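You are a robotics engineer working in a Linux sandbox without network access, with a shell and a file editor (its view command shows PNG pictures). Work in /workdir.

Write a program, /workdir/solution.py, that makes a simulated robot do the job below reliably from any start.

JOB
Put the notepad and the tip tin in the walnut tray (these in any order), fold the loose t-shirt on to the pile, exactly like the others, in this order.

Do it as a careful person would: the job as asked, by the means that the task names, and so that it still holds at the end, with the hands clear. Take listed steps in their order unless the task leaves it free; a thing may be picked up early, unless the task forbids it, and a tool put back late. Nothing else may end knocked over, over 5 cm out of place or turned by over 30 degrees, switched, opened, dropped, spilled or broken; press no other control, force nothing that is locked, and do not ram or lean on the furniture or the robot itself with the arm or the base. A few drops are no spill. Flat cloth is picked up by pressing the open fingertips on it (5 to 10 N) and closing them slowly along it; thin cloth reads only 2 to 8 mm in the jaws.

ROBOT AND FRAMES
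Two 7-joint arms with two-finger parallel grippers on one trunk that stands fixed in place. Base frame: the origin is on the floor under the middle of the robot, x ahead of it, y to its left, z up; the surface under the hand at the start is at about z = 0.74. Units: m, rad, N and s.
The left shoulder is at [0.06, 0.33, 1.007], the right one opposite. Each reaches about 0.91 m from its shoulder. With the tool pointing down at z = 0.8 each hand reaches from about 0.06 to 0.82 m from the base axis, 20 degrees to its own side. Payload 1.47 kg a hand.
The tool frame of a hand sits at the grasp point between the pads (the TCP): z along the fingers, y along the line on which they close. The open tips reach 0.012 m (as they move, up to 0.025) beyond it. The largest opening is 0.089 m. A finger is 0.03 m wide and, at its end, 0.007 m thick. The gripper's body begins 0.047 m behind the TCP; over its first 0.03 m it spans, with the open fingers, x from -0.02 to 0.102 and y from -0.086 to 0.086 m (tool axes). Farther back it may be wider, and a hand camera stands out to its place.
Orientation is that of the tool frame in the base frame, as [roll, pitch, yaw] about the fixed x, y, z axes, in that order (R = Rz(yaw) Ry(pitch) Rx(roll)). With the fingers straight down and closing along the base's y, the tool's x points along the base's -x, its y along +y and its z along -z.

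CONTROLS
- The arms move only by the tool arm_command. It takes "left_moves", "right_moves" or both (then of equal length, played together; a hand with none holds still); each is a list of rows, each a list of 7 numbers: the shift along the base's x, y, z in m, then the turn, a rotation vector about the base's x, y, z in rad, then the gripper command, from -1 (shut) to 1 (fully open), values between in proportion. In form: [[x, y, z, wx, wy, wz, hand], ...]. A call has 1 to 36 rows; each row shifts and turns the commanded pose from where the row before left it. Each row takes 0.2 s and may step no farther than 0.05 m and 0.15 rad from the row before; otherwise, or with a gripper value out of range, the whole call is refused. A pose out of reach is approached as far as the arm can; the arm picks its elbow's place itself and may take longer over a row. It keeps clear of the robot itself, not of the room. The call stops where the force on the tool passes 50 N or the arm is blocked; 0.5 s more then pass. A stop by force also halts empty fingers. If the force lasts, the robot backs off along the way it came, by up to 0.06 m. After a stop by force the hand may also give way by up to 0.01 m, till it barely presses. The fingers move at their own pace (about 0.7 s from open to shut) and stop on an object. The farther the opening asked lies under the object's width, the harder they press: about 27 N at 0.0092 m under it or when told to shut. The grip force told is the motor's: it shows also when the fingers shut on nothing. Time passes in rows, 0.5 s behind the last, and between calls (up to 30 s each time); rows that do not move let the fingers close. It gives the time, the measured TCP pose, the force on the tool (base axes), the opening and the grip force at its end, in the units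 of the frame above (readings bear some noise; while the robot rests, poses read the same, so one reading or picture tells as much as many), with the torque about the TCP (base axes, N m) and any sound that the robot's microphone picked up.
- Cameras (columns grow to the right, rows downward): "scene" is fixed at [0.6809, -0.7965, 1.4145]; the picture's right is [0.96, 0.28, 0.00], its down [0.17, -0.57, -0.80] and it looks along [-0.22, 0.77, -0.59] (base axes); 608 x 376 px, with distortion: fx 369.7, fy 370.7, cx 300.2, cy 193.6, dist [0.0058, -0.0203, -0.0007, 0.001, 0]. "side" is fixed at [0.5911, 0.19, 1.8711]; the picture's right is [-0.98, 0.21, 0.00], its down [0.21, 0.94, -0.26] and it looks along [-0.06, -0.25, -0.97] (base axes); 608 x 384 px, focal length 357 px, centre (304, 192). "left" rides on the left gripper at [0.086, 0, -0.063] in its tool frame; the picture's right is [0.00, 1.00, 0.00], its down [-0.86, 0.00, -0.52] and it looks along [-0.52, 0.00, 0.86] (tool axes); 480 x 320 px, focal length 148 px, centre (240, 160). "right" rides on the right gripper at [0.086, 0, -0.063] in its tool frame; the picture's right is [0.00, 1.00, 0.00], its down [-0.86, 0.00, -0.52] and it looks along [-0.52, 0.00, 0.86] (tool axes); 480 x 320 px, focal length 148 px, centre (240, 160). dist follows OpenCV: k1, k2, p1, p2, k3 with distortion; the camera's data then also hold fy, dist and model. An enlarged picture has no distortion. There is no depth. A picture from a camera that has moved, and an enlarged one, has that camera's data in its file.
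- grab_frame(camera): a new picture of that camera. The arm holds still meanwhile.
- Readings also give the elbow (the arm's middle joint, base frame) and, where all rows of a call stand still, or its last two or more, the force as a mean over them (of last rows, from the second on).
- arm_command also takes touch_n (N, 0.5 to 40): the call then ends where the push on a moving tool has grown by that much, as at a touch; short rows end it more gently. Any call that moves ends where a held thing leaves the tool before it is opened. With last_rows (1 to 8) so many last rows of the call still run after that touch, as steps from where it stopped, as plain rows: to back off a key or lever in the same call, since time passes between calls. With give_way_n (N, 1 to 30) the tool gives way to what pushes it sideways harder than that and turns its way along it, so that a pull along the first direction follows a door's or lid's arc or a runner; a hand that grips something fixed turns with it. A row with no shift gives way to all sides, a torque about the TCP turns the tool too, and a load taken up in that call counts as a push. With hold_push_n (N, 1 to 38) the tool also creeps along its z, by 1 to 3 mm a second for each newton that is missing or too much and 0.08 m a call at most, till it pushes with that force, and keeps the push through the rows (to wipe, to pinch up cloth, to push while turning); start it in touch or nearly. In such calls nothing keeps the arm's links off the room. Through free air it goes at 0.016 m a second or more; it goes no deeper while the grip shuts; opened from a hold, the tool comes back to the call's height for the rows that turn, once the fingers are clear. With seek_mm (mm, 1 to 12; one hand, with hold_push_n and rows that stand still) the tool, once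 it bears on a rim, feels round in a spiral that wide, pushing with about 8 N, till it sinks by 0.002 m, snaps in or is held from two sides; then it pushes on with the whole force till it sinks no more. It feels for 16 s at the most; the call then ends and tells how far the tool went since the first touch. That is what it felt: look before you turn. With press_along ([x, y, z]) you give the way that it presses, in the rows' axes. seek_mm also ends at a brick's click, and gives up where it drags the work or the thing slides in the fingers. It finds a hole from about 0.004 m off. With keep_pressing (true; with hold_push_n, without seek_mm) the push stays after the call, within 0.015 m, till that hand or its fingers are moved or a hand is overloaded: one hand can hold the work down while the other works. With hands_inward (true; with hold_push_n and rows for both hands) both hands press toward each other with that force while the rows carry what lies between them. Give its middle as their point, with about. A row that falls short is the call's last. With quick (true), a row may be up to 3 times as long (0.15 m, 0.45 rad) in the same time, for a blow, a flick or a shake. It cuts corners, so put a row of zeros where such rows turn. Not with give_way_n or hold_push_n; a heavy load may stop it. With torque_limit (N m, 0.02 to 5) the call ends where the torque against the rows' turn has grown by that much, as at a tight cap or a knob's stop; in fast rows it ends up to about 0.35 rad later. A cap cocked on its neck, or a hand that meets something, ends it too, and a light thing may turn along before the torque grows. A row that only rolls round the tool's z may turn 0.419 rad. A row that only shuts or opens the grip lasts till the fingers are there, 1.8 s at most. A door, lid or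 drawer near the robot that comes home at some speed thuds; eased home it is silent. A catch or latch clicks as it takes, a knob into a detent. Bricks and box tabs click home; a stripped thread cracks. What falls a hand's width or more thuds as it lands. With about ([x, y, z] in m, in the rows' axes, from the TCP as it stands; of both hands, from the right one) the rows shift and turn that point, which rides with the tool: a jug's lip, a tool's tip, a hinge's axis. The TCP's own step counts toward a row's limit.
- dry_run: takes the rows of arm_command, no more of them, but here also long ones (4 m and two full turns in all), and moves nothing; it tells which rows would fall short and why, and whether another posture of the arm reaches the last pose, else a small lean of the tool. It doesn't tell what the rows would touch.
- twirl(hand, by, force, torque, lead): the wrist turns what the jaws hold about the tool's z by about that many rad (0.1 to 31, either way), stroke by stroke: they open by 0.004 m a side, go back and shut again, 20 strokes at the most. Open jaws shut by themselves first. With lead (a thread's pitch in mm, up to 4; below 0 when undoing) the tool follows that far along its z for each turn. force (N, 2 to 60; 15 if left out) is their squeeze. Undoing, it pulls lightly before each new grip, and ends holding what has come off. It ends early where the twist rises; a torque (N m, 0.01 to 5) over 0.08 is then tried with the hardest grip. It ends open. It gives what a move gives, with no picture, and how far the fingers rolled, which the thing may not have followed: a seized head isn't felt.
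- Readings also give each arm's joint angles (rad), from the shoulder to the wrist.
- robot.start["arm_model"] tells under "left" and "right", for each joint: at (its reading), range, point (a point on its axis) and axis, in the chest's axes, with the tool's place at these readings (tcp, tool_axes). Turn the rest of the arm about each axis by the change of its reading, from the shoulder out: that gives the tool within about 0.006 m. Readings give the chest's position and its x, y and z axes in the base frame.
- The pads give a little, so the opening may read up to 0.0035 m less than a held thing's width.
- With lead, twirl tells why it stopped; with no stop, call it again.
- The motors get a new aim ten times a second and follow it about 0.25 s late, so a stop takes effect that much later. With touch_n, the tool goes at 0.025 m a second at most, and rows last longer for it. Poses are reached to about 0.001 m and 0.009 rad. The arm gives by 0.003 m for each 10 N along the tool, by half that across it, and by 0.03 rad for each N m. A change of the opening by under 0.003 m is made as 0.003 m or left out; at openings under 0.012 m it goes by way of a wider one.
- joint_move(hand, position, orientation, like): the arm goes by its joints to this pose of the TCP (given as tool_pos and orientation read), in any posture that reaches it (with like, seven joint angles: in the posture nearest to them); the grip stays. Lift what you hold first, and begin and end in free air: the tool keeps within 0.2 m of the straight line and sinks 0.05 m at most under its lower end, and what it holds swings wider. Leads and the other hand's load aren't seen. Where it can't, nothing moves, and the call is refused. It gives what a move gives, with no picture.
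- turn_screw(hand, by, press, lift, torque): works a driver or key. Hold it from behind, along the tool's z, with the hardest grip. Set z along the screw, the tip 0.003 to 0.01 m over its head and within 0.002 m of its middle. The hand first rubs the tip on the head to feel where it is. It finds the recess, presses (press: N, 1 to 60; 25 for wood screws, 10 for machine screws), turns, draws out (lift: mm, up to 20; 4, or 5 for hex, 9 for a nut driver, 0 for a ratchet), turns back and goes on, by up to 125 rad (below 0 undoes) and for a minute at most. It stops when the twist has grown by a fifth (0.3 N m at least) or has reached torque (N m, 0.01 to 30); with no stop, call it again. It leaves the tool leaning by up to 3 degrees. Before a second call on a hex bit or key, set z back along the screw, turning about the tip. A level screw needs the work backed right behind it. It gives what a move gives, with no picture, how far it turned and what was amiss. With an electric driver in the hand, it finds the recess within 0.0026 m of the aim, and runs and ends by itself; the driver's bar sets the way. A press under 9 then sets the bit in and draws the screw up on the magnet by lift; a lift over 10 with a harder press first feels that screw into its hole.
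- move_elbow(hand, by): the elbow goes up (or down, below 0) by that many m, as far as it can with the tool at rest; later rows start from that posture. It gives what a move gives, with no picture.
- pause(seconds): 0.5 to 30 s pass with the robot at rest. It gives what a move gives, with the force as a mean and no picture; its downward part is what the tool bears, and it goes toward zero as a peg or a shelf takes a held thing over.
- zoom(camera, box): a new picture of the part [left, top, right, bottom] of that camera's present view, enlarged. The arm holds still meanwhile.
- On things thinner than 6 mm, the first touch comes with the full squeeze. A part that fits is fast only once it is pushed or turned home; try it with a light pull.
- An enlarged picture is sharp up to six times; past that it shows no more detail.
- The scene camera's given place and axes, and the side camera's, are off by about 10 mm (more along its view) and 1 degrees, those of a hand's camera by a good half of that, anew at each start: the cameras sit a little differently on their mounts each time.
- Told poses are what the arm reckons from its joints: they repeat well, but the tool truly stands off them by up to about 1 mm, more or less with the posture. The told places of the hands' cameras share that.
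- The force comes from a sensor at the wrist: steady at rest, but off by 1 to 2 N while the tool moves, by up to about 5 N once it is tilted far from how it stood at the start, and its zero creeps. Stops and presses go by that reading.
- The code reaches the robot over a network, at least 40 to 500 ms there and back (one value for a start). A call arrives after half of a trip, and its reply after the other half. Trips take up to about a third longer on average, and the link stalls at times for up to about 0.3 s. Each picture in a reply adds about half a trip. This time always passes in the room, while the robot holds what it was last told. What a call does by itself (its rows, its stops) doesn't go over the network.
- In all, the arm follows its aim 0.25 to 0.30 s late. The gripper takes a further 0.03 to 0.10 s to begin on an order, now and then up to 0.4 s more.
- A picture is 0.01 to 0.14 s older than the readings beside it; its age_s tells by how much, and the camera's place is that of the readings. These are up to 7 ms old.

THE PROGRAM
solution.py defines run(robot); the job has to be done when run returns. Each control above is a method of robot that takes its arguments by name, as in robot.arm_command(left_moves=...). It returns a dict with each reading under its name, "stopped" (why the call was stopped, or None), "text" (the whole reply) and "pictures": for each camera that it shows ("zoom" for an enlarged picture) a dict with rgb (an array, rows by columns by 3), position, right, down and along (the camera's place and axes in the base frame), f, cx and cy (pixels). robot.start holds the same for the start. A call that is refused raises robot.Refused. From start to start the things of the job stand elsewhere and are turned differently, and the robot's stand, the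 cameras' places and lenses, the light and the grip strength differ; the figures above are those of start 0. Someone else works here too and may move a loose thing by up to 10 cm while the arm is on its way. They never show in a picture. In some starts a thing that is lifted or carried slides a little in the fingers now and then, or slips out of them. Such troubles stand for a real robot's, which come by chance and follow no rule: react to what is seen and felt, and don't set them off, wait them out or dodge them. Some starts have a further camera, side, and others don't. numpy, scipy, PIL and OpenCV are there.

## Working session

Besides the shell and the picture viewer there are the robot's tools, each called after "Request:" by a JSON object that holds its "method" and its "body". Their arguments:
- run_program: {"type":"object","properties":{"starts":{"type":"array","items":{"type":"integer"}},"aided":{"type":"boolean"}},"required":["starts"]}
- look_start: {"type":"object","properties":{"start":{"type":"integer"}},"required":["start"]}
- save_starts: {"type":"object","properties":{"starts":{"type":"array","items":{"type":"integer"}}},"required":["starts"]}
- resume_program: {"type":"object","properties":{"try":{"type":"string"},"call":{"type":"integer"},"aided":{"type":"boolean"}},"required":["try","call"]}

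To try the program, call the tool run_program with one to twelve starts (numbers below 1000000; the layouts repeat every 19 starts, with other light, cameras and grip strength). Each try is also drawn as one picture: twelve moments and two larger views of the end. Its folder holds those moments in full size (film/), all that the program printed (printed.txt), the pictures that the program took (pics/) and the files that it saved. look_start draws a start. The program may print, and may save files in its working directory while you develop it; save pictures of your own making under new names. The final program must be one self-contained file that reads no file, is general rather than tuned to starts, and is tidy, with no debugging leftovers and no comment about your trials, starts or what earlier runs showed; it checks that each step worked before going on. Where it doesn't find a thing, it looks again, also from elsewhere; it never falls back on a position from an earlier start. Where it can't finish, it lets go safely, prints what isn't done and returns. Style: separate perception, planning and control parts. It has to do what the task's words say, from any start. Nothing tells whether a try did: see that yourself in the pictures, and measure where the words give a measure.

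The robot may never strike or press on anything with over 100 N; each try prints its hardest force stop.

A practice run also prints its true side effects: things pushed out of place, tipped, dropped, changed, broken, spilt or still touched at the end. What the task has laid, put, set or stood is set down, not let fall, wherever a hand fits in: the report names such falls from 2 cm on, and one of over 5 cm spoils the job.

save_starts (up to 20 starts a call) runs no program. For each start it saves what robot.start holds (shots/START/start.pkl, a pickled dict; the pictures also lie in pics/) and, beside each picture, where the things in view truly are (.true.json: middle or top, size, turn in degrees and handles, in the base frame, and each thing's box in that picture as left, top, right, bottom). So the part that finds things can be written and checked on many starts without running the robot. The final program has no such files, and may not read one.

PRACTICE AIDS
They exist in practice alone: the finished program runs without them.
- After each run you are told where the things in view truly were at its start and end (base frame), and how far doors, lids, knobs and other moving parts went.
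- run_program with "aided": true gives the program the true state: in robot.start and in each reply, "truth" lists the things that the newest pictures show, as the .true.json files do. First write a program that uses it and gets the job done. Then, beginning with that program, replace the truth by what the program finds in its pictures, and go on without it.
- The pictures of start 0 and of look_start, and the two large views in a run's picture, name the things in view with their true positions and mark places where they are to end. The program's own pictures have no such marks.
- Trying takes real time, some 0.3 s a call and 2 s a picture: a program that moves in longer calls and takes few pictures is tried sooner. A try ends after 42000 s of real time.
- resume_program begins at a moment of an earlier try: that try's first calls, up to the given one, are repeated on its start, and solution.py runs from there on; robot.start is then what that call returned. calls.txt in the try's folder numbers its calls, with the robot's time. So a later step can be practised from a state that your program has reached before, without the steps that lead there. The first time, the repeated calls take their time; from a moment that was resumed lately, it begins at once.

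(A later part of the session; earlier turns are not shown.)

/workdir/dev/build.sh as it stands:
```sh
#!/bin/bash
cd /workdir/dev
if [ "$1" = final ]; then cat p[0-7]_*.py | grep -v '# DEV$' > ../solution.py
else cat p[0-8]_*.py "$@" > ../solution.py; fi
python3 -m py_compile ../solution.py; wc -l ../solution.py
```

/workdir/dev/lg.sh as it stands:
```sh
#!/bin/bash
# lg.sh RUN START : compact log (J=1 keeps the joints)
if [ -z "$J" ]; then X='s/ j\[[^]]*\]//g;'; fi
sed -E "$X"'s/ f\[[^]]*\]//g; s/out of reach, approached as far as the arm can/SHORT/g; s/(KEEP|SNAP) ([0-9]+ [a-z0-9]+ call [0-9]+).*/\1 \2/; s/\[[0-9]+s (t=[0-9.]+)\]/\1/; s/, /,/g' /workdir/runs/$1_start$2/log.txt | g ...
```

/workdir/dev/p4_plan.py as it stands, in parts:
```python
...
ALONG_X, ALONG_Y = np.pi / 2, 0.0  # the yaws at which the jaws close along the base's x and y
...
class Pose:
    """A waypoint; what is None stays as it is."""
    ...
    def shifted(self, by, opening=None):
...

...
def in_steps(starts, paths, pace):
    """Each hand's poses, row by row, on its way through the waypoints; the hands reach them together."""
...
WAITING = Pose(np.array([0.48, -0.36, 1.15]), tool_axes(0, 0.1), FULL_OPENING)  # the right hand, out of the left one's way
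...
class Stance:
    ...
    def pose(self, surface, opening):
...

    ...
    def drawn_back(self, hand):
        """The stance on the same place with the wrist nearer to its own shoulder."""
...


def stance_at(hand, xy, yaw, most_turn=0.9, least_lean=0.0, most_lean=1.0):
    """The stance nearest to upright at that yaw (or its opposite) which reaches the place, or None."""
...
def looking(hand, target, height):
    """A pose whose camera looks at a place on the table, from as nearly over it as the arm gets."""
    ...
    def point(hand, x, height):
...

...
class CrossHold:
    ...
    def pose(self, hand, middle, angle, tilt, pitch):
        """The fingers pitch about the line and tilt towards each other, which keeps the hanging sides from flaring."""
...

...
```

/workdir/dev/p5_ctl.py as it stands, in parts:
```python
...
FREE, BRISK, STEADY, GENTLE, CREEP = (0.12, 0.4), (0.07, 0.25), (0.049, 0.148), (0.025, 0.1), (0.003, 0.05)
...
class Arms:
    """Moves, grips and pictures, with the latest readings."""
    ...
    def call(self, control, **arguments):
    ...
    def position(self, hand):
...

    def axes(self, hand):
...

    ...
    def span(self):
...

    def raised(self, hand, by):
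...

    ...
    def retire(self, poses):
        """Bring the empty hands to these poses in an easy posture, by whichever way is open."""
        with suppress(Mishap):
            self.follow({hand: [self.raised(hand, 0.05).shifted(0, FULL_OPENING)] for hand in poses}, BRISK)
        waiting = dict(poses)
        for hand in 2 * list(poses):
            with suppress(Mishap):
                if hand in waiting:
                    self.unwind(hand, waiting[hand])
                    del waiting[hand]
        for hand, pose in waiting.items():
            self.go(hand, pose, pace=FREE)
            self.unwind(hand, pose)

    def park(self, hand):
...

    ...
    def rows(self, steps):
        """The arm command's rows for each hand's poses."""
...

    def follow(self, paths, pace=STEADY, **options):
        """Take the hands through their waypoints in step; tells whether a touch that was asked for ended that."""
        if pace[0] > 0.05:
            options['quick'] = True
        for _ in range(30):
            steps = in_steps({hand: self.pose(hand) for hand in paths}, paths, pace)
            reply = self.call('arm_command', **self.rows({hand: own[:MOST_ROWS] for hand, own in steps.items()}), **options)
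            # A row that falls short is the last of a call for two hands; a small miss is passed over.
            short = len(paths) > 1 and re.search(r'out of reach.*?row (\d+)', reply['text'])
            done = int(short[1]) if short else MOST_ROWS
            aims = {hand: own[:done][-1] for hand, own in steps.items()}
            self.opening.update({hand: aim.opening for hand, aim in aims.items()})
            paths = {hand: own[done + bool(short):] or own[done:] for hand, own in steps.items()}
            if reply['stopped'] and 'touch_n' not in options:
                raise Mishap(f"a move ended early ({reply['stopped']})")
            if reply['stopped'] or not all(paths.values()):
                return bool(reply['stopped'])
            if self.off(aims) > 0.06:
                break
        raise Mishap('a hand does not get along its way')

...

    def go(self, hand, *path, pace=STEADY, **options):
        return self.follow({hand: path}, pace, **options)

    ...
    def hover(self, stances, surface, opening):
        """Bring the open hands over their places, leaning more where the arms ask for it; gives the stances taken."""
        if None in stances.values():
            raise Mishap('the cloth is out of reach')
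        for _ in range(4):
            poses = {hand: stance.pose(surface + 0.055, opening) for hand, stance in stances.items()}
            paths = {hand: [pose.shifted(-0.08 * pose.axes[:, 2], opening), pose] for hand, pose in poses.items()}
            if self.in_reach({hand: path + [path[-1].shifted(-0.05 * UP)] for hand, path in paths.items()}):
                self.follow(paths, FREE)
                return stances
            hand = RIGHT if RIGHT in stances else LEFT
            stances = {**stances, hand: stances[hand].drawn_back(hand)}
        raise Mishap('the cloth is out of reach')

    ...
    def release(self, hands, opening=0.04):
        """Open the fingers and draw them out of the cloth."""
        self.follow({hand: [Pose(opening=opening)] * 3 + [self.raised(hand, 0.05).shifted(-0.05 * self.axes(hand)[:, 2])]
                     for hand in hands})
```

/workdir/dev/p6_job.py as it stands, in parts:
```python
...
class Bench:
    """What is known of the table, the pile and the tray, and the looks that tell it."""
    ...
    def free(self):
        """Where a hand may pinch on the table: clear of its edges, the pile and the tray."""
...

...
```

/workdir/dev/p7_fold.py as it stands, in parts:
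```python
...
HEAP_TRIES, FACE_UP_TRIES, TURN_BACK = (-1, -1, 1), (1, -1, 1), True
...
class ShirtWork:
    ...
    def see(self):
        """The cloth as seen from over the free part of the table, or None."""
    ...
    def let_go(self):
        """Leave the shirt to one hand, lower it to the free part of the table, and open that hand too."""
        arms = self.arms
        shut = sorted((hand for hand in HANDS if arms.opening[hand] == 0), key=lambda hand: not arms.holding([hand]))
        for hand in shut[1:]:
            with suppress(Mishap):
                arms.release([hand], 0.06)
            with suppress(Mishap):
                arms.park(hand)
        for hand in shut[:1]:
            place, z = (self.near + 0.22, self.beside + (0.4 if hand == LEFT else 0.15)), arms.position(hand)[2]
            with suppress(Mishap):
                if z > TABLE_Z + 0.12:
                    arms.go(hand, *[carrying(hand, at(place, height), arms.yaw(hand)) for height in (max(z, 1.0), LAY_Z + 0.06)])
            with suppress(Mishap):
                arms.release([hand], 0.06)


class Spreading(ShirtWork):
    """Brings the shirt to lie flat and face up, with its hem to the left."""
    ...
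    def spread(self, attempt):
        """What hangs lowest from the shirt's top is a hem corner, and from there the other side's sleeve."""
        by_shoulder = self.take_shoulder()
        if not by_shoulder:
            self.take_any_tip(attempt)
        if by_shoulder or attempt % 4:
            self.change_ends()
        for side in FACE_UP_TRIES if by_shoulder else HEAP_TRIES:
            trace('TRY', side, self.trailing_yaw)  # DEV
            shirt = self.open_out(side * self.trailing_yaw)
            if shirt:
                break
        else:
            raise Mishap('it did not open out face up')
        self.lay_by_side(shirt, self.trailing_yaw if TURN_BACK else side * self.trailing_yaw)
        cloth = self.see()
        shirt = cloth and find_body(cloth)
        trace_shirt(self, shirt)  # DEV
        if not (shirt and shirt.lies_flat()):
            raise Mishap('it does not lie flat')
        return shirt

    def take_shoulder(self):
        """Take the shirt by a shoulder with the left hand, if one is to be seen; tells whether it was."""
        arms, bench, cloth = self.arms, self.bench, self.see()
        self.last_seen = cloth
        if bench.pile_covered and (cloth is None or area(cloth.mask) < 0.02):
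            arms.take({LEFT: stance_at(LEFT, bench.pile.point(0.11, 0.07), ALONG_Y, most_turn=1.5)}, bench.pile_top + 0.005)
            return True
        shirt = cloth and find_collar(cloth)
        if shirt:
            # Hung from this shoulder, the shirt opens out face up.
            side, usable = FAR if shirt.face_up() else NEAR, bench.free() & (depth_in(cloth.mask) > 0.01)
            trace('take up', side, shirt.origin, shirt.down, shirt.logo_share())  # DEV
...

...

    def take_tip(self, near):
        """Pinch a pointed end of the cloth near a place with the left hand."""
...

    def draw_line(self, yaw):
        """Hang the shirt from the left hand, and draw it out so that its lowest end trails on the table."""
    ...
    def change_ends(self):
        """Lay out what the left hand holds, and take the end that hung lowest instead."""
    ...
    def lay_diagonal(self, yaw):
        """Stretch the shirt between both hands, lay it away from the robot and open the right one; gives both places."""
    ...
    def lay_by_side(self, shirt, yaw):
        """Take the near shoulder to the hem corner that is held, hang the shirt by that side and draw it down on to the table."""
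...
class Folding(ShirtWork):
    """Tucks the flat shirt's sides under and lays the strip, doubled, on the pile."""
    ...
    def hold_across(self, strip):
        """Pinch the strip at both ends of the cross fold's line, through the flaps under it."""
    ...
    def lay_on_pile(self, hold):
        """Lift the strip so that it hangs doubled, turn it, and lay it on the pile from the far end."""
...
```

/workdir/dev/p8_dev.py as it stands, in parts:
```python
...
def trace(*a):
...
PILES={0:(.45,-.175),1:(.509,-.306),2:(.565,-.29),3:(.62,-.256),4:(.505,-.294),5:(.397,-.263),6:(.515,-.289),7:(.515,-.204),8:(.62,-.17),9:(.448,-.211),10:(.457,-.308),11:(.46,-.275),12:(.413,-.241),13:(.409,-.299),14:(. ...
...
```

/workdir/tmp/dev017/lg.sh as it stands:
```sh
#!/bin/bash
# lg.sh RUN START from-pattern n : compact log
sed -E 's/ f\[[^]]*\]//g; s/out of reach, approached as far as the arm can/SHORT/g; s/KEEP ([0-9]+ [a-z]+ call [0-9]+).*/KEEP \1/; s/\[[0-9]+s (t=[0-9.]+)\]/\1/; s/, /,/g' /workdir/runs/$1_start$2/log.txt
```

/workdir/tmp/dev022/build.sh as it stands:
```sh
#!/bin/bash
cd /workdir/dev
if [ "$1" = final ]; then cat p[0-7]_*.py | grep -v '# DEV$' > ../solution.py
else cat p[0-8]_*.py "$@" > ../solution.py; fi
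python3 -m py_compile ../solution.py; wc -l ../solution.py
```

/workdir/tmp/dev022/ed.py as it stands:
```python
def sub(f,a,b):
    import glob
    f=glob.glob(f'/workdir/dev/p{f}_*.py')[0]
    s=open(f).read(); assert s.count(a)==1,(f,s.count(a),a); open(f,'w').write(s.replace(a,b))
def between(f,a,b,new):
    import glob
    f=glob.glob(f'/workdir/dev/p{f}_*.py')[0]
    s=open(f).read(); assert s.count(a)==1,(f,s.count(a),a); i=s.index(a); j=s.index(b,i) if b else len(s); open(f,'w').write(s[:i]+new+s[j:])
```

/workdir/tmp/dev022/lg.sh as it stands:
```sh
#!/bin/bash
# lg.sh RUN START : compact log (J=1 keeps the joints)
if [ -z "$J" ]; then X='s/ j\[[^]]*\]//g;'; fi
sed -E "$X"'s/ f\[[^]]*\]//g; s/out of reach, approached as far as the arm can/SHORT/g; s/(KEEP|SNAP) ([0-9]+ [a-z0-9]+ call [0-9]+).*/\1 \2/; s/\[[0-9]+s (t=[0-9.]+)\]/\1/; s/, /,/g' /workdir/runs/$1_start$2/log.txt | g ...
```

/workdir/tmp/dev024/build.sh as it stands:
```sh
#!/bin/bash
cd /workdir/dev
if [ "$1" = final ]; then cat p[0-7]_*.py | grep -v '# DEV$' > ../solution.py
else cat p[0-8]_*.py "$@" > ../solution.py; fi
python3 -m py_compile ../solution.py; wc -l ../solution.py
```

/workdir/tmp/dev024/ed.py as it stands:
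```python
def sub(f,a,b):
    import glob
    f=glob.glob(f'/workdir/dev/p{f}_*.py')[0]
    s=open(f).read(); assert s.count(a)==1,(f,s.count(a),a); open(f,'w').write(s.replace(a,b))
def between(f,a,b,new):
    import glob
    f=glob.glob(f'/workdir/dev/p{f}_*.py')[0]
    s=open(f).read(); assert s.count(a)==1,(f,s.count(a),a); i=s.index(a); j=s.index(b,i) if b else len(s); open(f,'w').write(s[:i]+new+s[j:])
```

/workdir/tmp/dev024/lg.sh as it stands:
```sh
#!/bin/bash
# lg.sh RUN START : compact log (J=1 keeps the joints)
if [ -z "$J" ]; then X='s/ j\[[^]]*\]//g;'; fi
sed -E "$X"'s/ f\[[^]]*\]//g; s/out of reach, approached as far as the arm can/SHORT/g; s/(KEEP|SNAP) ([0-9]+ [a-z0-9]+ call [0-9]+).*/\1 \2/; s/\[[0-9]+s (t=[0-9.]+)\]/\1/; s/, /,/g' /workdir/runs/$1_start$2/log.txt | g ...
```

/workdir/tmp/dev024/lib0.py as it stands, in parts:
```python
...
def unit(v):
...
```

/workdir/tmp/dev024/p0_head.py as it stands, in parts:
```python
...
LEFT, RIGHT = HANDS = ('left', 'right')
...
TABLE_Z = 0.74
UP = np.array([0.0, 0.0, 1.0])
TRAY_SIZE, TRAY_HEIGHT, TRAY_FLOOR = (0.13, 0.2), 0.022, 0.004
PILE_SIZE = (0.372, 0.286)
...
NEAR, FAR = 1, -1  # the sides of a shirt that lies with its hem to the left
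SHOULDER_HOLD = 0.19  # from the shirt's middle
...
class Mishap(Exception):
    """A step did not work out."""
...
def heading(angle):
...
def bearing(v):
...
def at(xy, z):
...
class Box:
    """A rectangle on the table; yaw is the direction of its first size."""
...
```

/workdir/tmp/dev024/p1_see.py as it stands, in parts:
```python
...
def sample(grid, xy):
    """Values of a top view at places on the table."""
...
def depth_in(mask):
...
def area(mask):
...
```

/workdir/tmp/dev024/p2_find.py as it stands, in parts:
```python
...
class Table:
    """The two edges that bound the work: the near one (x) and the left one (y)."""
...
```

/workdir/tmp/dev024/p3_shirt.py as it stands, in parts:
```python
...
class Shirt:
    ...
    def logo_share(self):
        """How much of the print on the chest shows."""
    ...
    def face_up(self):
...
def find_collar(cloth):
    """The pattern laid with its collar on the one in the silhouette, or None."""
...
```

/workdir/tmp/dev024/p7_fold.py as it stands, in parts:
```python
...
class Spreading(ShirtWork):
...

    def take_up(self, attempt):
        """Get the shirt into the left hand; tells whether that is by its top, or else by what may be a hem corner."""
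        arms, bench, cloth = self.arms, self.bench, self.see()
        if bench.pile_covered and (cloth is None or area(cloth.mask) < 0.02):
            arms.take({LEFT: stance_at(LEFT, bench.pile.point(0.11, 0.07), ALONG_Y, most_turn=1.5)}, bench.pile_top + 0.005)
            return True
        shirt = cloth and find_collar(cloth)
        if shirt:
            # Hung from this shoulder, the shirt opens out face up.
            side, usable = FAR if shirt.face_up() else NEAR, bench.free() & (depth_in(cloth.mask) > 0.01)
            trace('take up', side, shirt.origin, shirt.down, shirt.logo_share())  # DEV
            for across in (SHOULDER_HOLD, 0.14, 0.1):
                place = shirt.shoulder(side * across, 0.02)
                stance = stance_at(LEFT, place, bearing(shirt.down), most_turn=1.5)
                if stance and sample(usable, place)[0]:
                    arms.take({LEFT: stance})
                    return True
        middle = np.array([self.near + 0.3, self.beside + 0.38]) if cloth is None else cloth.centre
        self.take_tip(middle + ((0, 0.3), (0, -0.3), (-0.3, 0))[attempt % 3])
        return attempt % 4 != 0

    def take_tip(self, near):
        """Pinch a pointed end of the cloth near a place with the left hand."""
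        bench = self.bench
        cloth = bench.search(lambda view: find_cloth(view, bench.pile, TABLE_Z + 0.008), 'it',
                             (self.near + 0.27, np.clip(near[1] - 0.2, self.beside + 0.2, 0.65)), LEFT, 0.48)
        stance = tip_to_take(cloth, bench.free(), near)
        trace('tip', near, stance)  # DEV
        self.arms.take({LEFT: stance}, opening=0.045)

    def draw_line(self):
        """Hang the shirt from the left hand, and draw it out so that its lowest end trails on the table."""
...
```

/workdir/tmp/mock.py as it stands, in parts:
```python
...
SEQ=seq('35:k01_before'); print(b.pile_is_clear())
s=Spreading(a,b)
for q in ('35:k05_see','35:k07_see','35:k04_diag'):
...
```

```bash
cd /workdir; cat > tmp/ed14.py <<'E'
import sys; sys.path.insert(0,'/workdir/dev')
from ed import *
between(7,"        by_shoulder = self.take_shoulder()","            trace('TRY'","        for side in FACE_UP_TRIES if self.take_up(attempt) else HEAP_TRIES:\n")
between(7,"    def take_shoulder(self):","    def take_tip(",'''    def take_up(self, attempt):
        """Get what should be a hem corner into the left hand; tells whether it is pinched from the shirt's face."""
        bench, cloth = self.bench, self.see()
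        shirt = cloth and find_collar(cloth)
        if bench.pile_covered and (cloth is None or area(cloth.mask) < 0.02):
            self.arms.take({LEFT: stance_at(LEFT, bench.pile.point(0.11, 0.07), ALONG_Y, most_turn=1.5)}, bench.pile_top + 0.005)
            by_face = True
        elif shirt and self.take_shoulder(shirt):
            by_face = shirt.face_up()
        else:
            middle = np.array([self.near + 0.3, self.beside + 0.38]) if cloth is None else cloth.centre
            self.take_tip(middle + ((0, 0.3), (0, -0.3), (-0.3, 0))[attempt % 3])
            by_face = False
            if attempt % 4 == 0:
                return by_face
        self.change_ends()
        return by_face

    def take_shoulder(self, shirt):
        """Pinch the shoulder from which the shirt opens out face up; tells whether it could be got at."""
        side, usable = FAR if shirt.face_up() else NEAR, self.bench.free() & (depth_in(shirt.cloth.mask) > 0.01)
        trace('take up', side, shirt.origin, shirt.down, shirt.logo_share())  # DEV
        for across in (SHOULDER_HOLD, 0.14, 0.1):
            place = shirt.shoulder(side * across, 0.02)
            stance = stance_at(LEFT, place, bearing(shirt.down), most_turn=1.5)
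            if stance and sample(usable, place)[0]:
                self.arms.take({LEFT: stance})
                return True
        return False

''')
E
python3 tmp/ed14.py; dev/build.sh; python3 tmp/mock.py 2>&1 | tail
cat > tmp/air5.py <<'E'

class Air(Arms):
    def follow(self,paths,pace=STEADY,**o):
        paths={h:[Pose(None if p.position is None else np.maximum(p.position,(-9,-9,0.9)),p.axes,p.opening) for p in v] for h,v in paths.items()}
        return Arms.follow(self,paths,pace)
    def holding(self,*a): return True
    def in_reach(self,paths):
        return Arms.in_reach(self,paths)
    def stretch(self,most,force=0):
        want=0.79 if most+self.span()>0.8 else 0.595 if most+self.span()>0.6 else self.span()+0.005
        apart=unit(self.position(LEFT)-self.position(RIGHT))*(want-self.span())/2
        self.follow({LEFT:[Pose(self.position(LEFT)+apart)],RIGHT:[Pose(self.position(RIGHT)-apart)]}); return self.span()
    def take(self,stances,surface=TABLE_Z,opening=0.04,least=0,**k):
        return self.hover(stances,surface,opening)
def dev_top(job): pass
def dev_hang(job): pass
def run(robot):
    arms=Air(robot)
    for h in (RIGHT,LEFT): arms.park(h)
    class S:
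        length=0.685
        def sides(s,x): return (0.13,),(0.13,)
    k=int(np.argmin([abs(robot.start['left_tool_pos'][0]-v) for v in (0.4261,)])) if 0.42<robot.start['left_tool_pos'][0]<0.43 else 1
    for lay,near in ([(0,.23),(17,.18),(8,.38)],[(13,.18),(14,.28),(3,.38)])[k]:
        b=Bench.__new__(Bench); b.arms=arms; b.pile_top=0.78; b.pile=Box(np.array(PILES[lay]),PILE_SIZE,0); b.table=Table(near,PILES[lay][1]+1.13); b.tray=Box(b.pile.point(0.3,-0.05),TRAY_SIZE,0)
        sp=Spreading(arms,b); f=Folding(arms,b)
        for back in (0,1):
          try:
            trace('=== layout',lay,back)
            arms.retire({LEFT: looking(LEFT, (f.near + 0.3, f.beside + 0.38), 0.6), RIGHT: WAITING})
            arms.take({LEFT:stance_at(LEFT,(f.near+0.27,f.beside+0.55),1.1)})
            for yaw in ((-ALONG_X,),(ALONG_X,-ALONG_X))[back]:
                trace('line'); sp.draw_line(yaw)
                arms.take({RIGHT: stance_at(RIGHT,(f.near+0.2,min(f.beside+0.2,0.25)), ALONG_X, most_turn=1.2)})
                trace('diag'); end,corner=sp.lay_diagonal(yaw)
            class Sh:
                down=heading(0.75)
                def shoulder(s,*a): return end+(-0.37,0.37)
            trace('side'); sp.lay_by_side(Sh(),ALONG_X if back else -ALONG_X)
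            if back:
                arms.retire({LEFT: looking(LEFT, (f.near + 0.3, f.beside + 0.38), 0.6), RIGHT: WAITING})
                arms.go(RIGHT, looking(RIGHT, b.pile.centre, 0.5), pace=FREE)
                s=S(); s.axis=Box(np.array([f.near+0.22,min(f.beside+0.70,0.66)]),(0.68,0.286),1.62)
                trace('cross'); f.lay_on_pile(f.hold_across(s))
          except Mishap as e: trace('MISHAP',e)
E
dev/build.sh ../tmp/air5.py
```

```text
1673 ../solution.py
  File "<string>", line 1355, in take_up
  File "<string>", line 1401, in change_ends
  File "<string>", line 1373, in take_tip
  File "<string>", line 1097, in search
  File "<string>", line 932, in look
  File "<string>", line 903, in call
  File "/workdir/tmp/mock.py", line 35, in zoom
    k=pickle.load(open(R+SEQ.pop(0).replace(':','/')+'.pkl','rb')); s.arms.mounts=k['mounts']
                         ~~~~~~~^^^
IndexError: pop from empty list
1718 ../solution.py
```

Request:
{"method": "run_program", "body": {"starts": [0,10], "aided": true}}

```text
start 0: the program ran to its end; ended at 477 s after 230 calls; force stops 0; side effects: none; picture: runs/027_start0/film.png
truly, at the start (base frame, m): notepad middle [0.392, -0.128, 0.787], turned -78.0 degrees; walnut tray top [0.76, -0.24, 0.744], turned -90.0 degrees; tip tin middle [0.499, -0.213, 0.797], turned -92.0 degrees; staff t-shirt middle [0.502, 0.355, 0.784], its own corners (two of the hem, then the upper outer ends) [[0.535, 0.293, 0.741], [0.464, 0.491, 0.748], [0.542, 0.425, 0.741], [0.545, 0.385, 0.741]], the middle of its top edge [0.548, 0.444, 0.741], 14% lying open; folded red t-shirt middle [0.45, -0.175, 0.769], turned -91.0 degrees; folded red t-shirt middle [0.456, -0.185, 0.749], turned -94.0 degrees
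truly, at the end (base frame, m): notepad middle [0.392, -0.128, 0.787], turned -78.0 degrees; walnut tray top [0.76, -0.24, 0.744], turned -90.0 degrees; tip tin middle [0.499, -0.213, 0.797], turned -92.0 degrees; staff t-shirt middle [0.502, 0.355, 0.784], its own corners (two of the hem, then the upper outer ends) [[0.535, 0.293, 0.741], [0.464, 0.491, 0.748], [0.542, 0.425, 0.741], [0.545, 0.385, 0.741]], the middle of its top edge [0.548, 0.444, 0.741], 14% lying open; folded red t-shirt middle [0.45, -0.175, 0.769], turned -91.0 degrees; folded red t-shirt middle [0.456, -0.185, 0.749], turned -94.0 degrees

start 10: the program ran to its end; ended at 449 s after 201 calls; force stops 1, the hardest at 50 N; side effects: none; picture: runs/027_start10/film.png
truly, at the start (base frame, m): notepad middle [0.397, -0.263, 0.787], turned -77.0 degrees; walnut tray top [0.76, -0.39, 0.744], turned -90.0 degrees; tip tin middle [0.506, -0.344, 0.797], turned -91.0 degrees; staff t-shirt middle [0.455, 0.106, 0.784], its own corners (two of the hem, then the upper outer ends) [[0.468, 0.038, 0.741], [0.458, 0.248, 0.748], [0.514, 0.162, 0.741], [0.505, 0.123, 0.741]], the middle of its top edge [0.525, 0.178, 0.741], 14% lying open; folded red t-shirt middle [0.457, -0.308, 0.769], turned -89.0 degrees; folded red t-shirt middle [0.463, -0.316, 0.749], turned -92.0 degrees; walnut tray middle [0.76, -0.39, 0.751], turned -90.0 degrees
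truly, at the end (base frame, m): notepad middle [0.397, -0.263, 0.787], turned -77.0 degrees; walnut tray top [0.76, -0.39, 0.744], turned -90.0 degrees; tip tin middle [0.506, -0.344, 0.797], turned -91.0 degrees; staff t-shirt middle [0.455, 0.106, 0.784], its own corners (two of the hem, then the upper outer ends) [[0.468, 0.038, 0.741], [0.458, 0.248, 0.748], [0.514, 0.162, 0.741], [0.505, 0.123, 0.741]], the middle of its top edge [0.525, 0.178, 0.741], 14% lying open; folded red t-shirt middle [0.457, -0.308, 0.769], turned -89.0 degrees; folded red t-shirt middle [0.463, -0.316, 0.749], turned -92.0 degrees
```

```bash
cd /workdir; for s in 0 10; do J=1 dev/lg.sh 027 $s | grep -E "===|MISHAP|SHORT|stopped|^    (line|diag|side|cross|gap)|fall short" | cut -c1-330; done
```

```text
    === layout 0 0
    line
    diag
    diagonal 0.7759 -0.06 0.72 0.72
    side
    side 0.5819
    === layout 0 1
    line
    diag
    diagonal 0.7747 -0.06 0.72 0.72
    line
    diag
    diagonal 0.7755 -0.06 0.72 0.72
    side
    side 0.5806
    cross
    cross {'left': Stance(xy=([0.561,0.344]),yaw=0.0492,lean=-0.3),'right': Stance(xy=([0.411,0.337]),yaw=0.0492,lean=0.35)}
    gap 0.1465 hanging 0.3374 out [0.221 0.    0.396] [ 0.539 -0.373 -0.755] [ 0.53   0.419 -0.737]
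    === layout 17 0
    line
    diag
    diagonal 0.7753 -0.06 0.59 0.7999
    side
    dry right hand would fall short: row 5,6 (row 5: the arm would meet the other arm; short by 0.025 m and 0.035 rad; another posture of the arm reaches the last pose)
    dry right hand would fall short: row 5,6 (row 5: the arm would meet the other arm; short by 0.028 m and 0.052 rad; another posture of the arm reaches the last pose)
    dry right hand would fall short: row 5,6 (row 5: the arm would meet the other arm; short by 0.009 m and 0.017 rad; another posture of the arm reaches the last pose)
91 t=206.9  right hand SHORT: row 5 (row 5: the arm would meet the other arm; short by 0.02 m and 0.035 rad) | [0.8,0.687,0.9] w0.0400 j[-0.1,1.1,-0.7,0.9,0.8,0.7,-2.4] | [0.219,0.233,0.904] w0.0400 j[1.6,0.2,-0.3,2.1,2.8,0.1,-2.8]
    side 0.5841
    dry left hand would fall short: row 4,5 (row 4: the arm is stretched; short by 0.023 m and 0.14 rad; another posture of the arm reaches the last pose)right hand would fall 
    dry right hand would fall short: row 4,7 (row 4: the arm is stretched; short by 0.028 m and 0.105 rad; another posture of the arm reaches the last pose)
    === layout 17 1
    line
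    diag
    diagonal 0.7740 -0.06 0.59 0.7999
    line
    diag
    diagonal 0.7744 -0.06 0.59 0.7999
    side
    dry right hand would fall short: row 5 (row 5: the arm would meet the other arm; short by 0.021 m and 0.035 rad; another posture of the arm reaches the last pose)
    dry right hand would fall short: row 5 (row 5: the arm would meet the other arm; short by 0.014 m and 0.017 rad; another posture of the arm reaches the last pose)
127 t=289.4  right hand SHORT: row 5 (row 5: the arm would meet the other arm; short by 0.003 m and 0.0 rad) | [0.799,0.685,0.9] w0.0400 j[-0.3,1.0,-0.3,1.0,0.3,0.6,-2.2] | [0.207,0.243,0.9] w0.0400 j[1.7,0.3,-0.4,2.1,2.9,0.1,-2.8]
    side 0.5822
    dry left hand would fall short: row 4,6 (row 4: the arm is stretched; short by 0.022 m and 0.14 rad; another posture of the arm reaches the last pose)right hand would fall 
    dry right hand would fall short: row 4,5,6,7,8,9,10,11,12,13 (row 4: joint 3,7 at its end (1 is at the shoulder); short by 0.011 m and 0.035 rad; another posture of
134 t=305.4  right hand SHORT: row 4 (row 4: the arm would meet the other arm; short by 0.027 m and 0.0 rad) | [0.186,0.859,0.934] w0.0400 j[-0.5,0.4,-1.0,1.8,0.4,1.1,0.6] | [0.231,0.274,0.905] w0.0400 j[2.0,0.4,-0.7,2.0,0.8,0.3,-1.4]
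135 t=306.2  right hand SHORT: row 1 (row 1: the arm would meet the other arm; short by 0.041 m and 0.0 rad) | [0.186,0.858,0.966] w0.0400 j[-0.5,0.4,-1.0,1.7,0.4,1.2,0.6] | [0.23,0.273,0.909] w0.0400 j[2.0,0.4,-0.7,2.0,0.7,0.3,-1.4]
136 t=307.9  right hand SHORT: row 1 (row 1: the arm would meet the other arm; short by 0.041 m and 0.0 rad) | [0.185,0.858,0.984] w0.0400 j[-0.5,0.4,-1.0,1.7,0.3,1.3,0.6] | [0.23,0.273,0.911] w0.0400 j[2.0,0.4,-0.7,2.0,0.7,0.3,-1.4]
137 t=308.7  right hand SHORT: row 1 (row 1: the arm would meet the other arm; short by 0.042 m and 0.0 rad) | [0.185,0.858,0.992] w0.0400 j[-0.5,0.4,-1.0,1.7,0.3,1.3,0.6] | [0.23,0.273,0.911] w0.0400 j[2.0,0.4,-0.7,2.0,0.7,0.3,-1.4]
138 t=309.5  right hand SHORT: row 1 (row 1: the arm would meet the other arm; short by 0.041 m and 0.0 rad) | [0.186,0.858,0.996] w0.0400 j[-0.5,0.4,-1.0,1.7,0.3,1.3,0.6] | [0.231,0.272,0.912] w0.0400 j[2.0,0.4,-0.7,2.0,0.7,0.3,-1.4]
139 t=310.4  right hand SHORT: row 1 (row 1: the arm would meet the other arm; short by 0.042 m and 0.0 rad) | [0.185,0.858,0.999] w0.0400 j[-0.5,0.4,-1.0,1.7,0.3,1.3,0.6] | [0.231,0.272,0.913] w0.0400 j[2.0,0.4,-0.7,2.0,0.7,0.3,-1.4]
140 t=311.2  right hand SHORT: row 1 (row 1: the arm would meet the other arm; short by 0.041 m and 0.0 rad) | [0.187,0.859,0.999] w0.0400 j[-0.5,0.4,-1.0,1.6,0.3,1.3,0.6] | [0.231,0.272,0.913] w0.0400 j[2.0,0.4,-0.7,2.0,0.7,0.3,-1.4]
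141 t=312.1  right hand SHORT: row 1 (row 1: the arm would meet the other arm; short by 0.041 m and 0.0 rad) | [0.185,0.858,1.0] w0.0400 j[-0.5,0.4,-1.0,1.6,0.3,1.3,0.6] | [0.231,0.272,0.913] w0.0400 j[2.0,0.4,-0.7,2.0,0.7,0.3,-1.4]
142 t=312.9  right hand SHORT: row 1 (row 1: the arm would meet the other arm; short by 0.041 m and 0.0 rad) | [0.186,0.858,1.0] w0.0400 j[-0.5,0.4,-1.0,1.6,0.3,1.3,0.6] | [0.231,0.272,0.913] w0.0400 j[2.0,0.4,-0.7,2.0,0.7,0.3,-1.4]
143 t=313.8  right hand SHORT: row 1 (row 1: the arm would meet the other arm; short by 0.041 m and 0.0 rad) | [0.186,0.859,1.001] w0.0400 j[-0.5,0.4,-1.0,1.6,0.4,1.3,0.6] | [0.231,0.272,0.913] w0.0400 j[2.0,0.4,-0.7,2.0,0.7,0.3,-1.4]
144 t=314.7  right hand SHORT: row 1 (row 1: the arm would meet the other arm; short by 0.04 m and 0.0 rad) | [0.186,0.859,1.001] w0.0400 j[-0.5,0.4,-1.0,1.6,0.4,1.3,0.6] | [0.231,0.272,0.914] w0.0400 j[2.0,0.4,-0.7,2.0,0.7,0.3,-1.4]
145 t=315.5  right hand SHORT: row 1 (row 1: the arm would meet the other arm; short by 0.041 m and 0.0 rad) | [0.186,0.859,1.001] w0.0400 j[-0.5,0.4,-1.0,1.6,0.4,1.3,0.6] | [0.23,0.272,0.914] w0.0400 j[2.0,0.4,-0.7,2.0,0.7,0.3,-1.4]
146 t=316.4  right hand SHORT: row 1 (row 1: the arm would meet the other arm; short by 0.041 m and 0.0 rad) | [0.186,0.859,1.001] w0.0400 j[-0.5,0.4,-1.0,1.6,0.4,1.3,0.6] | [0.23,0.272,0.914] w0.0400 j[2.0,0.4,-0.7,2.0,0.7,0.3,-1.4]
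147 t=317.2  right hand SHORT: row 1 (row 1: the arm would meet the other arm; short by 0.041 m and 0.0 rad) | [0.186,0.859,1.001] w0.0400 j[-0.5,0.4,-1.0,1.6,0.4,1.3,0.6] | [0.23,0.272,0.914] w0.0400 j[2.0,0.4,-0.7,2.0,0.7,0.3,-1.4]
148 t=318.1  right hand SHORT: row 1 (row 1: the arm would meet the other arm; short by 0.041 m and 0.0 rad) | [0.186,0.859,1.0] w0.0400 j[-0.5,0.4,-1.0,1.6,0.4,1.3,0.6] | [0.23,0.272,0.914] w0.0400 j[2.0,0.4,-0.7,2.0,0.7,0.3,-1.4]
149 t=318.9  right hand SHORT: row 1 (row 1: the arm would meet the other arm; short by 0.041 m and 0.0 rad) | [0.186,0.859,1.001] w0.0400 j[-0.5,0.4,-1.0,1.6,0.4,1.3,0.6] | [0.23,0.272,0.914] w0.0400 j[2.0,0.4,-0.7,2.0,0.7,0.3,-1.4]
150 t=319.8  right hand SHORT: row 1 (row 1: the arm would meet the other arm; short by 0.041 m and 0.0 rad) | [0.186,0.859,1.001] w0.0400 j[-0.5,0.4,-1.0,1.6,0.4,1.3,0.6] | [0.23,0.272,0.914] w0.0400 j[2.0,0.4,-0.7,2.0,0.7,0.3,-1.4]
151 t=320.7  right hand SHORT: row 1 (row 1: the arm would meet the other arm; short by 0.041 m and 0.0 rad) | [0.186,0.858,1.001] w0.0400 j[-0.5,0.4,-1.0,1.6,0.3,1.3,0.6] | [0.23,0.272,0.914] w0.0400 j[2.0,0.4,-0.7,2.0,0.7,0.3,-1.4]
152 t=321.5  right hand SHORT: row 1 (row 1: the arm would meet the other arm; short by 0.039 m and 0.0 rad) | [0.185,0.859,1.001] w0.0400 j[-0.4,0.4,-1.1,1.6,0.4,1.3,0.6] | [0.23,0.272,0.915] w0.0400 j[2.0,0.4,-0.7,2.0,0.7,0.3,-1.4]
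153 t=322.4  right hand SHORT: row 1 (row 1: the arm would meet the other arm; short by 0.039 m and 0.0 rad) | [0.186,0.858,1.0] w0.0400 j[-0.4,0.4,-1.1,1.6,0.4,1.3,0.6] | [0.23,0.271,0.916] w0.0400 j[2.0,0.4,-0.7,2.0,0.7,0.3,-1.4]
154 t=323.4  right hand SHORT: row 1 (row 1: the arm would meet the other arm; short by 0.04 m and 0.0 rad) | [0.185,0.859,1.001] w0.0400 j[-0.4,0.4,-1.1,1.6,0.4,1.3,0.6] | [0.23,0.271,0.916] w0.0400 j[2.0,0.4,-0.7,2.0,0.7,0.3,-1.4]
155 t=324.2  right hand SHORT: row 1 (row 1: the arm would meet the other arm; short by 0.04 m and 0.0 rad) | [0.186,0.859,1.001] w0.0400 j[-0.4,0.4,-1.1,1.6,0.4,1.3,0.6] | [0.23,0.271,0.916] w0.0400 j[2.0,0.4,-0.7,2.0,0.7,0.3,-1.4]
156 t=325.1  right hand SHORT: row 1 (row 1: the arm would meet the other arm; short by 0.038 m and 0.0 rad) | [0.186,0.858,1.001] w0.0400 j[-0.4,0.4,-1.1,1.6,0.4,1.3,0.6] | [0.23,0.27,0.917] w0.0400 j[2.0,0.4,-0.7,2.0,0.7,0.3,-1.4]
157 t=326.0  right hand SHORT: row 1 (row 1: the arm would meet the other arm; short by 0.039 m and 0.0 rad) | [0.186,0.858,1.0] w0.0400 j[-0.4,0.4,-1.1,1.6,0.4,1.3,0.6] | [0.23,0.27,0.917] w0.0400 j[2.0,0.4,-0.7,2.0,0.7,0.3,-1.4]
158 t=326.8  right hand SHORT: row 1 (row 1: the arm would meet the other arm; short by 0.039 m and 0.0 rad) | [0.186,0.859,1.0] w0.0400 j[-0.4,0.4,-1.1,1.6,0.4,1.3,0.6] | [0.23,0.27,0.917] w0.0400 j[2.0,0.4,-0.7,2.0,0.7,0.3,-1.4]
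159 t=327.7  right hand SHORT: row 1 (row 1: the arm would meet the other arm; short by 0.039 m and 0.0 rad) | [0.186,0.859,1.001] w0.0400 j[-0.4,0.4,-1.1,1.6,0.4,1.3,0.6] | [0.23,0.27,0.917] w0.0400 j[2.0,0.4,-0.7,2.0,0.7,0.3,-1.4]
160 t=328.5  right hand SHORT: row 1 (row 1: the arm would meet the other arm; short by 0.039 m and 0.0 rad) | [0.185,0.858,1.001] w0.0400 j[-0.4,0.4,-1.1,1.6,0.4,1.3,0.6] | [0.23,0.27,0.917] w0.0400 j[2.0,0.4,-0.7,2.0,0.7,0.3,-1.4]
161 t=329.4  right hand SHORT: row 1 (row 1: the arm would meet the other arm; short by 0.039 m and 0.0 rad) | [0.186,0.859,1.001] w0.0400 j[-0.4,0.4,-1.1,1.6,0.4,1.3,0.6] | [0.23,0.27,0.917] w0.0400 j[2.0,0.4,-0.7,2.0,0.7,0.3,-1.4]
162 t=330.3  right hand SHORT: row 1 (row 1: the arm would meet the other arm; short by 0.039 m and 0.0 rad) | [0.186,0.859,1.001] w0.0400 j[-0.4,0.4,-1.1,1.6,0.4,1.3,0.6] | [0.23,0.27,0.917] w0.0400 j[2.0,0.4,-0.7,2.0,0.7,0.3,-1.4]
163 t=331.1  right hand SHORT: row 1 (row 1: the arm would meet the other arm; short by 0.039 m and 0.0 rad) | [0.186,0.858,1.0] w0.0400 j[-0.4,0.4,-1.1,1.6,0.4,1.3,0.6] | [0.23,0.27,0.917] w0.0400 j[2.0,0.4,-0.7,2.0,0.7,0.3,-1.4]
    MISHAP a hand does not get along its way
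    === layout 8 0
164 t=332.5  left hand SHORT: row 1 (row 1: the arm would meet the other arm; short by 0.006 m and 0.0 rad) right hand SHORT: row 1 (row 1: the arm would meet the other arm; short by 0.05 m and 0.0 rad) | [0.186,0.858,1.044] w0.0887 j[-0.4,0.5,-1.2,1.5,0.4,1.5,0.6] | [0.23,0.271,0.917] w0.0884 j[2.0,0.4,-0.7,2.0,0.7,0.3,-1.4]
    line
    diag
174 t=357.7  right hand SHORT: row 1 (row 1: the arm is stretched; short by 0.038 m and 0.0 rad) | [0.579,0.688,1.13] w0.0400 j[-0.4,0.5,-0.3,1.0,0.2,1.5,-2.2] | [0.58,0.166,0.902] w0.0403 j[0.7,1.2,0.0,0.4,0.0,1.5,-0.8]
    diagonal 0.7758 -0.0020 0.7946 0.7946
    side
    side 0.5818
    dry left hand would fall short: row 4,5 (row 4: the arm is stretched; short by 0.022 m and 0.157 rad; another posture of the arm reaches the last pose)right hand would fall
    dry left hand would fall short: row 4 (row 4: the arm is stretched; short by 0.015 m and 0.105 rad; another posture of the arm reaches the last pose)right hand would fall sh
    === layout 8 1
    line
    diag
199 t=409.1  right hand SHORT: row 1 (row 1: the arm is stretched; short by 0.039 m and 0.0 rad) | [0.58,0.687,1.13] w0.0400 j[-0.4,0.5,-0.4,1.0,0.2,1.5,0.9] | [0.579,0.168,0.901] w0.0397 j[0.8,1.2,-0.0,0.4,0.1,1.5,-0.8]
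    diagonal 0.7743 -0.0020 0.7946 0.7946
    line
    diag
210 t=438.9  right hand SHORT: row 1 (row 1: the arm is stretched; short by 0.04 m and 0.0 rad) | [0.58,0.687,1.13] w0.0400 j[-0.3,0.5,-0.4,1.0,0.2,1.5,-2.3] | [0.579,0.167,0.9] w0.0397 j[0.8,1.2,0.0,0.4,0.0,1.5,-0.8]
    diagonal 0.7742 -0.0020 0.7946 0.7946
    side
218 t=455.6  right hand SHORT: row 3 (row 3: the arm would meet the other arm; short by 0.011 m and 0.017 rad) | [0.776,0.751,0.983] w0.0400 j[-0.5,0.8,-0.1,1.3,-0.3,0.1,-1.3] | [0.442,0.343,0.973] w0.0397 j[1.1,0.9,-0.1,0.7,-0.0,1.1,0.3]
    side 0.5824
    dry left hand would fall short: row 4,6 (row 4: the arm is stretched; short by 0.021 m and 0.157 rad; another posture of the arm reaches the last pose)right hand would fall
    dry left hand would fall short: row 4,6 (row 4: the arm is stretched; short by 0.014 m and 0.105 rad; another posture of the arm reaches the last pose)right hand would fall
    cross
    cross None
    MISHAP its middle is out of reach
    === layout 13 0
    line
    diag
    diagonal 0.7743 -0.131 0.72 0.72
17 t=40.0  right hand SHORT: row 6 (row 6: the arm is stretched; short by 0.02 m and 0.0 rad) | [0.72,0.644,0.901] w0.0400 j[-0.4,0.9,-0.1,0.9,0.1,1.2,-2.1] | [0.718,-0.132,0.98] w0.0595 j[0.3,1.1,-0.2,0.4,0.2,1.7,-1.3]
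    side
    side 0.5848
    === layout 13 1
    line
    diag
    diagonal 0.7744 -0.131 0.72 0.72
39 t=89.0  right hand SHORT: row 6 (row 6: the arm is stretched; short by 0.02 m and 0.0 rad) | [0.719,0.644,0.899] w0.0400 j[-0.5,0.9,0.2,0.9,-0.2,1.2,1.2] | [0.718,-0.132,0.98] w0.0595 j[0.3,1.0,-0.2,0.4,0.2,1.7,-1.3]
    line
    diag
    diagonal 0.7744 -0.131 0.72 0.72
49 t=116.4  right hand SHORT: row 6 (row 6: the arm is stretched; short by 0.023 m and 0.0 rad) | [0.72,0.643,0.9] w0.0400 j[-0.4,0.9,-0.2,0.9,0.1,1.2,-2.1] | [0.718,-0.132,0.977] w0.0600 j[0.4,1.0,-0.3,0.5,0.2,1.7,-1.3]
    side
    side 0.5828
    cross
    cross {'left': Stance(xy=([0.561,0.223]),yaw=0.0492,lean=-0.3),'right': Stance(xy=([0.411,0.216]),yaw=0.0492,lean=0.25)}
    gap 0.1468 hanging 0.3374 out [0.217 0.    0.393] [ 0.685 -0.36  -0.633] [ 0.695  0.314 -0.647]
    === layout 14 0
    line
    diag
    diagonal 0.7748 -0.0374 0.69 0.81
86 t=202.8  right hand SHORT: row 5 (row 5: the arm is stretched; short by 0.009 m and 0.0 rad) | [0.81,0.728,0.902] w0.0405 j[-0.3,1.1,-0.3,1.0,0.5,0.3,-2.3] | [0.689,-0.037,0.958] w0.0600 j[0.5,1.1,-0.1,0.3,0.1,1.7,-1.2]
    side
    dry right hand would fall short: row 5,6,7 (row 5: the arm would meet the other arm; short by 0.023 m and 0.035 rad; another posture of the arm reaches the last pose)
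    dry right hand would fall short: row 5,6,7 (row 5: the arm would meet the other arm; short by 0.013 m and 0.017 rad; another posture of the arm reaches the last pose)
    side 0.5827
    dry left hand would fall short: row 4,5 (row 4: the arm is stretched; short by 0.021 m and 0.14 rad; another posture of the arm reaches the last pose)right hand would fall 
    dry left hand would fall short: row 4 (row 4: the arm is stretched; short by 0.014 m and 0.105 rad; another posture of the arm reaches the last pose)right hand would fall sh
    === layout 14 1
    line
    diag
    diagonal 0.7746 -0.0374 0.69 0.81
112 t=255.3  right hand SHORT: row 5 (row 5: the arm is stretched; short by 0.006 m and 0.0 rad) | [0.81,0.727,0.9] w0.0395 j[-0.3,1.1,-0.3,1.0,0.5,0.3,0.8] | [0.69,-0.039,0.96] w0.0600 j[0.5,1.1,-0.1,0.4,0.1,1.7,-1.2]
    line
    diag
    diagonal 0.7738 -0.0374 0.69 0.81
122 t=284.1  right hand SHORT: row 6 (row 6: the arm is stretched; short by 0.034 m and 0.0 rad) | [0.809,0.727,0.901] w0.0395 j[-0.2,1.1,-0.5,1.0,0.8,0.4,-2.5] | [0.687,-0.039,0.967] w0.0595 j[0.4,1.1,-0.1,0.3,0.1,1.7,-1.2]
    side
    dry right hand would fall short: row 5,6,7 (row 5: the arm would meet the other arm; short by 0.066 m and 0.105 rad; no clear posture reaches the last pose from here; it do
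    dry right hand would fall short: row 5,6,7 (row 5: the arm would meet the other arm; short by 0.013 m and 0.017 rad; another posture of the arm reaches the last pose)
    dry right hand would fall short: row 5,6 (row 5: the arm would meet the other arm; short by 0.009 m and 0.017 rad; another posture of the arm reaches the last pose)
    side 0.5825
    dry left hand would fall short: row 4,6 (row 4: the arm is stretched; short by 0.022 m and 0.14 rad; another posture of the arm reaches the last pose)right hand would fall 
    dry left hand would fall short: row 4,6 (row 4: the arm is stretched; short by 0.014 m and 0.105 rad; another posture of the arm reaches the last pose)right hand would fall
133 t=300.3 stopped in row 16 (left hand): the force on the tool passed its limit at 50 N (the readings are from after the stop); the commanded pose is now the measured one | [0.534,0.827,1.069] w0.0395 j[-0.5,0.6,-0.5,1.1,0.3,1.2,1.2] | [0.542,0.251,1.012] w0.0395 j[0.9,0.6,-0.1,1.2,0.0,0.8,-1.1]
    MISHAP a move ended early (stopped in row 16 (left hand): the force on the tool passed its limit at 50 N (the readings are from after the stop); the commanded pose is now the measured one)
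    === layout 3 0
    line
    diag
    diagonal 0.7732 -0.0880 0.8405 0.8405
    side
151 t=342.7  right hand SHORT: row 1 (row 1: the arm is stretched; short by 0.011 m and 0.0 rad) | [0.841,0.686,0.937] w0.0400 j[-0.4,1.0,-0.1,1.1,0.4,-0.0,-2.4] | [0.469,0.28,0.929] w0.0395 j[1.0,1.2,-0.2,0.4,0.2,1.5,0.2]
    side 0.5840
    dry left hand would fall short: row 4,5 (row 4: the arm is stretched; short by 0.018 m and 0.122 rad; another posture of the arm reaches the last pose)right hand would fall
    dry left hand would fall short: row 4 (row 4: the arm is stretched; short by 0.016 m and 0.105 rad; another posture of the arm reaches the last pose)right hand would fall sh
    === layout 3 1
    line
    diag
    diagonal 0.7771 -0.0880 0.8405 0.8405
    line
    diag
    diagonal 0.7754 -0.0880 0.8405 0.8405
    side
186 t=424.2  right hand SHORT: row 1 (row 1: the arm is stretched; short by 0.011 m and 0.0 rad) | [0.84,0.687,0.938] w0.0400 j[-0.3,1.0,-0.1,1.1,0.6,-0.0,-2.5] | [0.47,0.28,0.929] w0.0400 j[1.0,1.2,-0.3,0.3,0.2,1.5,0.2]
    side 0.5831
    dry left hand would fall short: row 4,6 (row 4: the arm is stretched; short by 0.024 m and 0.157 rad; another posture of the arm reaches the last pose)right hand would fall
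    dry left hand would fall short: row 4,6 (row 4: the arm is stretched; short by 0.016 m and 0.105 rad; another posture of the arm reaches the last pose)right hand would fall
    cross
    cross {'left': Stance(xy=([0.691,0.266]),yaw=0.0492,lean=-0.3),'right': Stance(xy=([0.541,0.259]),yaw=0.0492,lean=0.3)}
    dry left hand would fall short: row 5,6 (row 5: the arm is stretched; short by 0.059 m and 0.087 rad; another posture of the arm reaches the last pose)right hand would fall
    dry left hand would fall short: row 5,6 (row 5: the arm is stretched; short by 0.059 m and 0.087 rad; another posture of the arm reaches the last pose)right hand would fall
    dry left hand would fall short: row 5,6 (row 5: the arm is stretched; short by 0.059 m and 0.087 rad; another posture of the arm reaches the last pose)right hand would fall
    dry left hand would fall short: row 5,6 (row 5: the arm is stretched; short by 0.059 m and 0.087 rad; another posture of the arm reaches the last pose)
    MISHAP the cloth is out of reach
```

```bash
cd /workdir; cat > tmp/ed15.py <<'E'
import sys; sys.path.insert(0,'/workdir/dev')
from ed import *
sub(5,'''        for _ in range(30):
            steps = in_steps({hand: self.pose(hand) for hand in paths}, paths, pace)
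''','''        to_go = []
        while len(to_go) < 5 or to_go[-1] < to_go[-5]:
            steps = in_steps({hand: self.pose(hand) for hand in paths}, paths, pace)
            to_go.append(max(map(len, steps.values())))
''')
between(5,'    def in_reach(self','    def go(self','''    def short_hands(self, paths):
        """The hands that would fall short on their paths."""
        text = self.call('dry_run', **self.rows(in_steps({hand: self.pose(hand) for hand in paths}, paths, FREE)))['text']
        trace('dry', text[:170] if 'fall short' in text else 'ok')  # DEV
        named = [hand for hand in paths if f'{hand} hand would fall short' in text]
        return named or (list(paths) if 'fall short' in text else [])

    def first_in_reach(self, plans):
        """The first of several sets of paths that the arms can follow, or else the last."""
        for paths in plans:
            if not self.short_hands(paths):
                break
        return paths

''')
between(5,'            if self.in_reach({hand: path + [path[-1]',"        raise Mishap('the cloth is out of reach')\n\n    def pinch",'''            short = self.short_hands({hand: path + [path[-1].shifted(-0.05 * UP)] for hand, path in paths.items()})
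            if not short:
                self.follow(paths, FREE)
                return stances
            stances = {hand: stance.drawn_back(hand) if hand in short else stance for hand, stance in stances.items()}
''')
between(5,'''        self.follow({hand: [Pose(opening=opening)] * 3 + [self.raised(hand, 0.05).shifted''',None,'''        with suppress(Mishap):
            self.follow({hand: [Pose(opening=opening)] * 3 + [self.raised(hand, 0.05).shifted(-0.05 * self.axes(hand)[:, 2])]
                         for hand in hands})


''')
sub(7,'''            with suppress(Mishap):
                arms.release([hand], 0.06)
            with suppress(Mishap):
                arms.park(hand)
''','''            arms.release([hand], 0.06)
            with suppress(Mishap):
                arms.park(hand)
''')
sub(7,'''            with suppress(Mishap):
                arms.release([hand], 0.06)


class Spreading''','''            arms.release([hand], 0.06)


class Spreading''')
E
python3 tmp/ed15.py; dev/build.sh; grep -h "would fall short" runs/02[247]_start*/log.txt | grep -o -E "(left|right) hand would fall short|^    dry [a-z]+ [a-z]+" | sort | uniq -c; sed -i 's/^s=Spreading(a,b)/sys.exit()\ns=Spreading(a,b)/' tmp/mock.py; python3 tmp/mock.py | tail -5; grep -n "in_reach" dev/p[5-8]*.py | cut -c1-120; ls runs/027_start10/film | head -20
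```

```text
1676 ../solution.py
     39     dry left hand
     15     dry right hand
     39 left hand would fall short
     45 right hand would fall short
t-shirt: on the pile it sticks out, is too wide
  short 102 left 0.002 [ 0.45 -0.08  1.57]
t-shirt: on the pile it sticks out, is too wide
False 255.29999999999706 []
True
dev/p5_ctl.py:128:    def first_in_reach(self, plans):
dev/p7_fold.py:177:        arms.follow(arms.first_in_reach(paths_of({RIGHT: way, LEFT: way + along}, yaws) for way in wa
dev/p7_fold.py:195:        arms.follow(arms.first_in_reach(paths_of(side_lay(self.near, y, length, reach), yaws)
dev/p7_fold.py:217:        self.lay_on_pile(self.hold_across(self.within_reach(shirt, strip)))
dev/p7_fold.py:241:    def within_reach(self, shirt, strip):
dev/p7_fold.py:273:        arms.follow(arms.first_in_reach(hold.paths(hold.lift(top, hurry)) for hurry in (0, 0.03, 0.06
dev/p7_fold.py:277:        paths = arms.first_in_reach(hold.paths(pile_lay(pile, top, over, out, hold.hanging))
00_0s.png
01_25s.png
02_47s.png
03_75s.png
04_103s.png
05_132s.png
06_158s.png
07_200s.png
08_249s.png
09_311s.png
10_366s.png
11_449s.png
```

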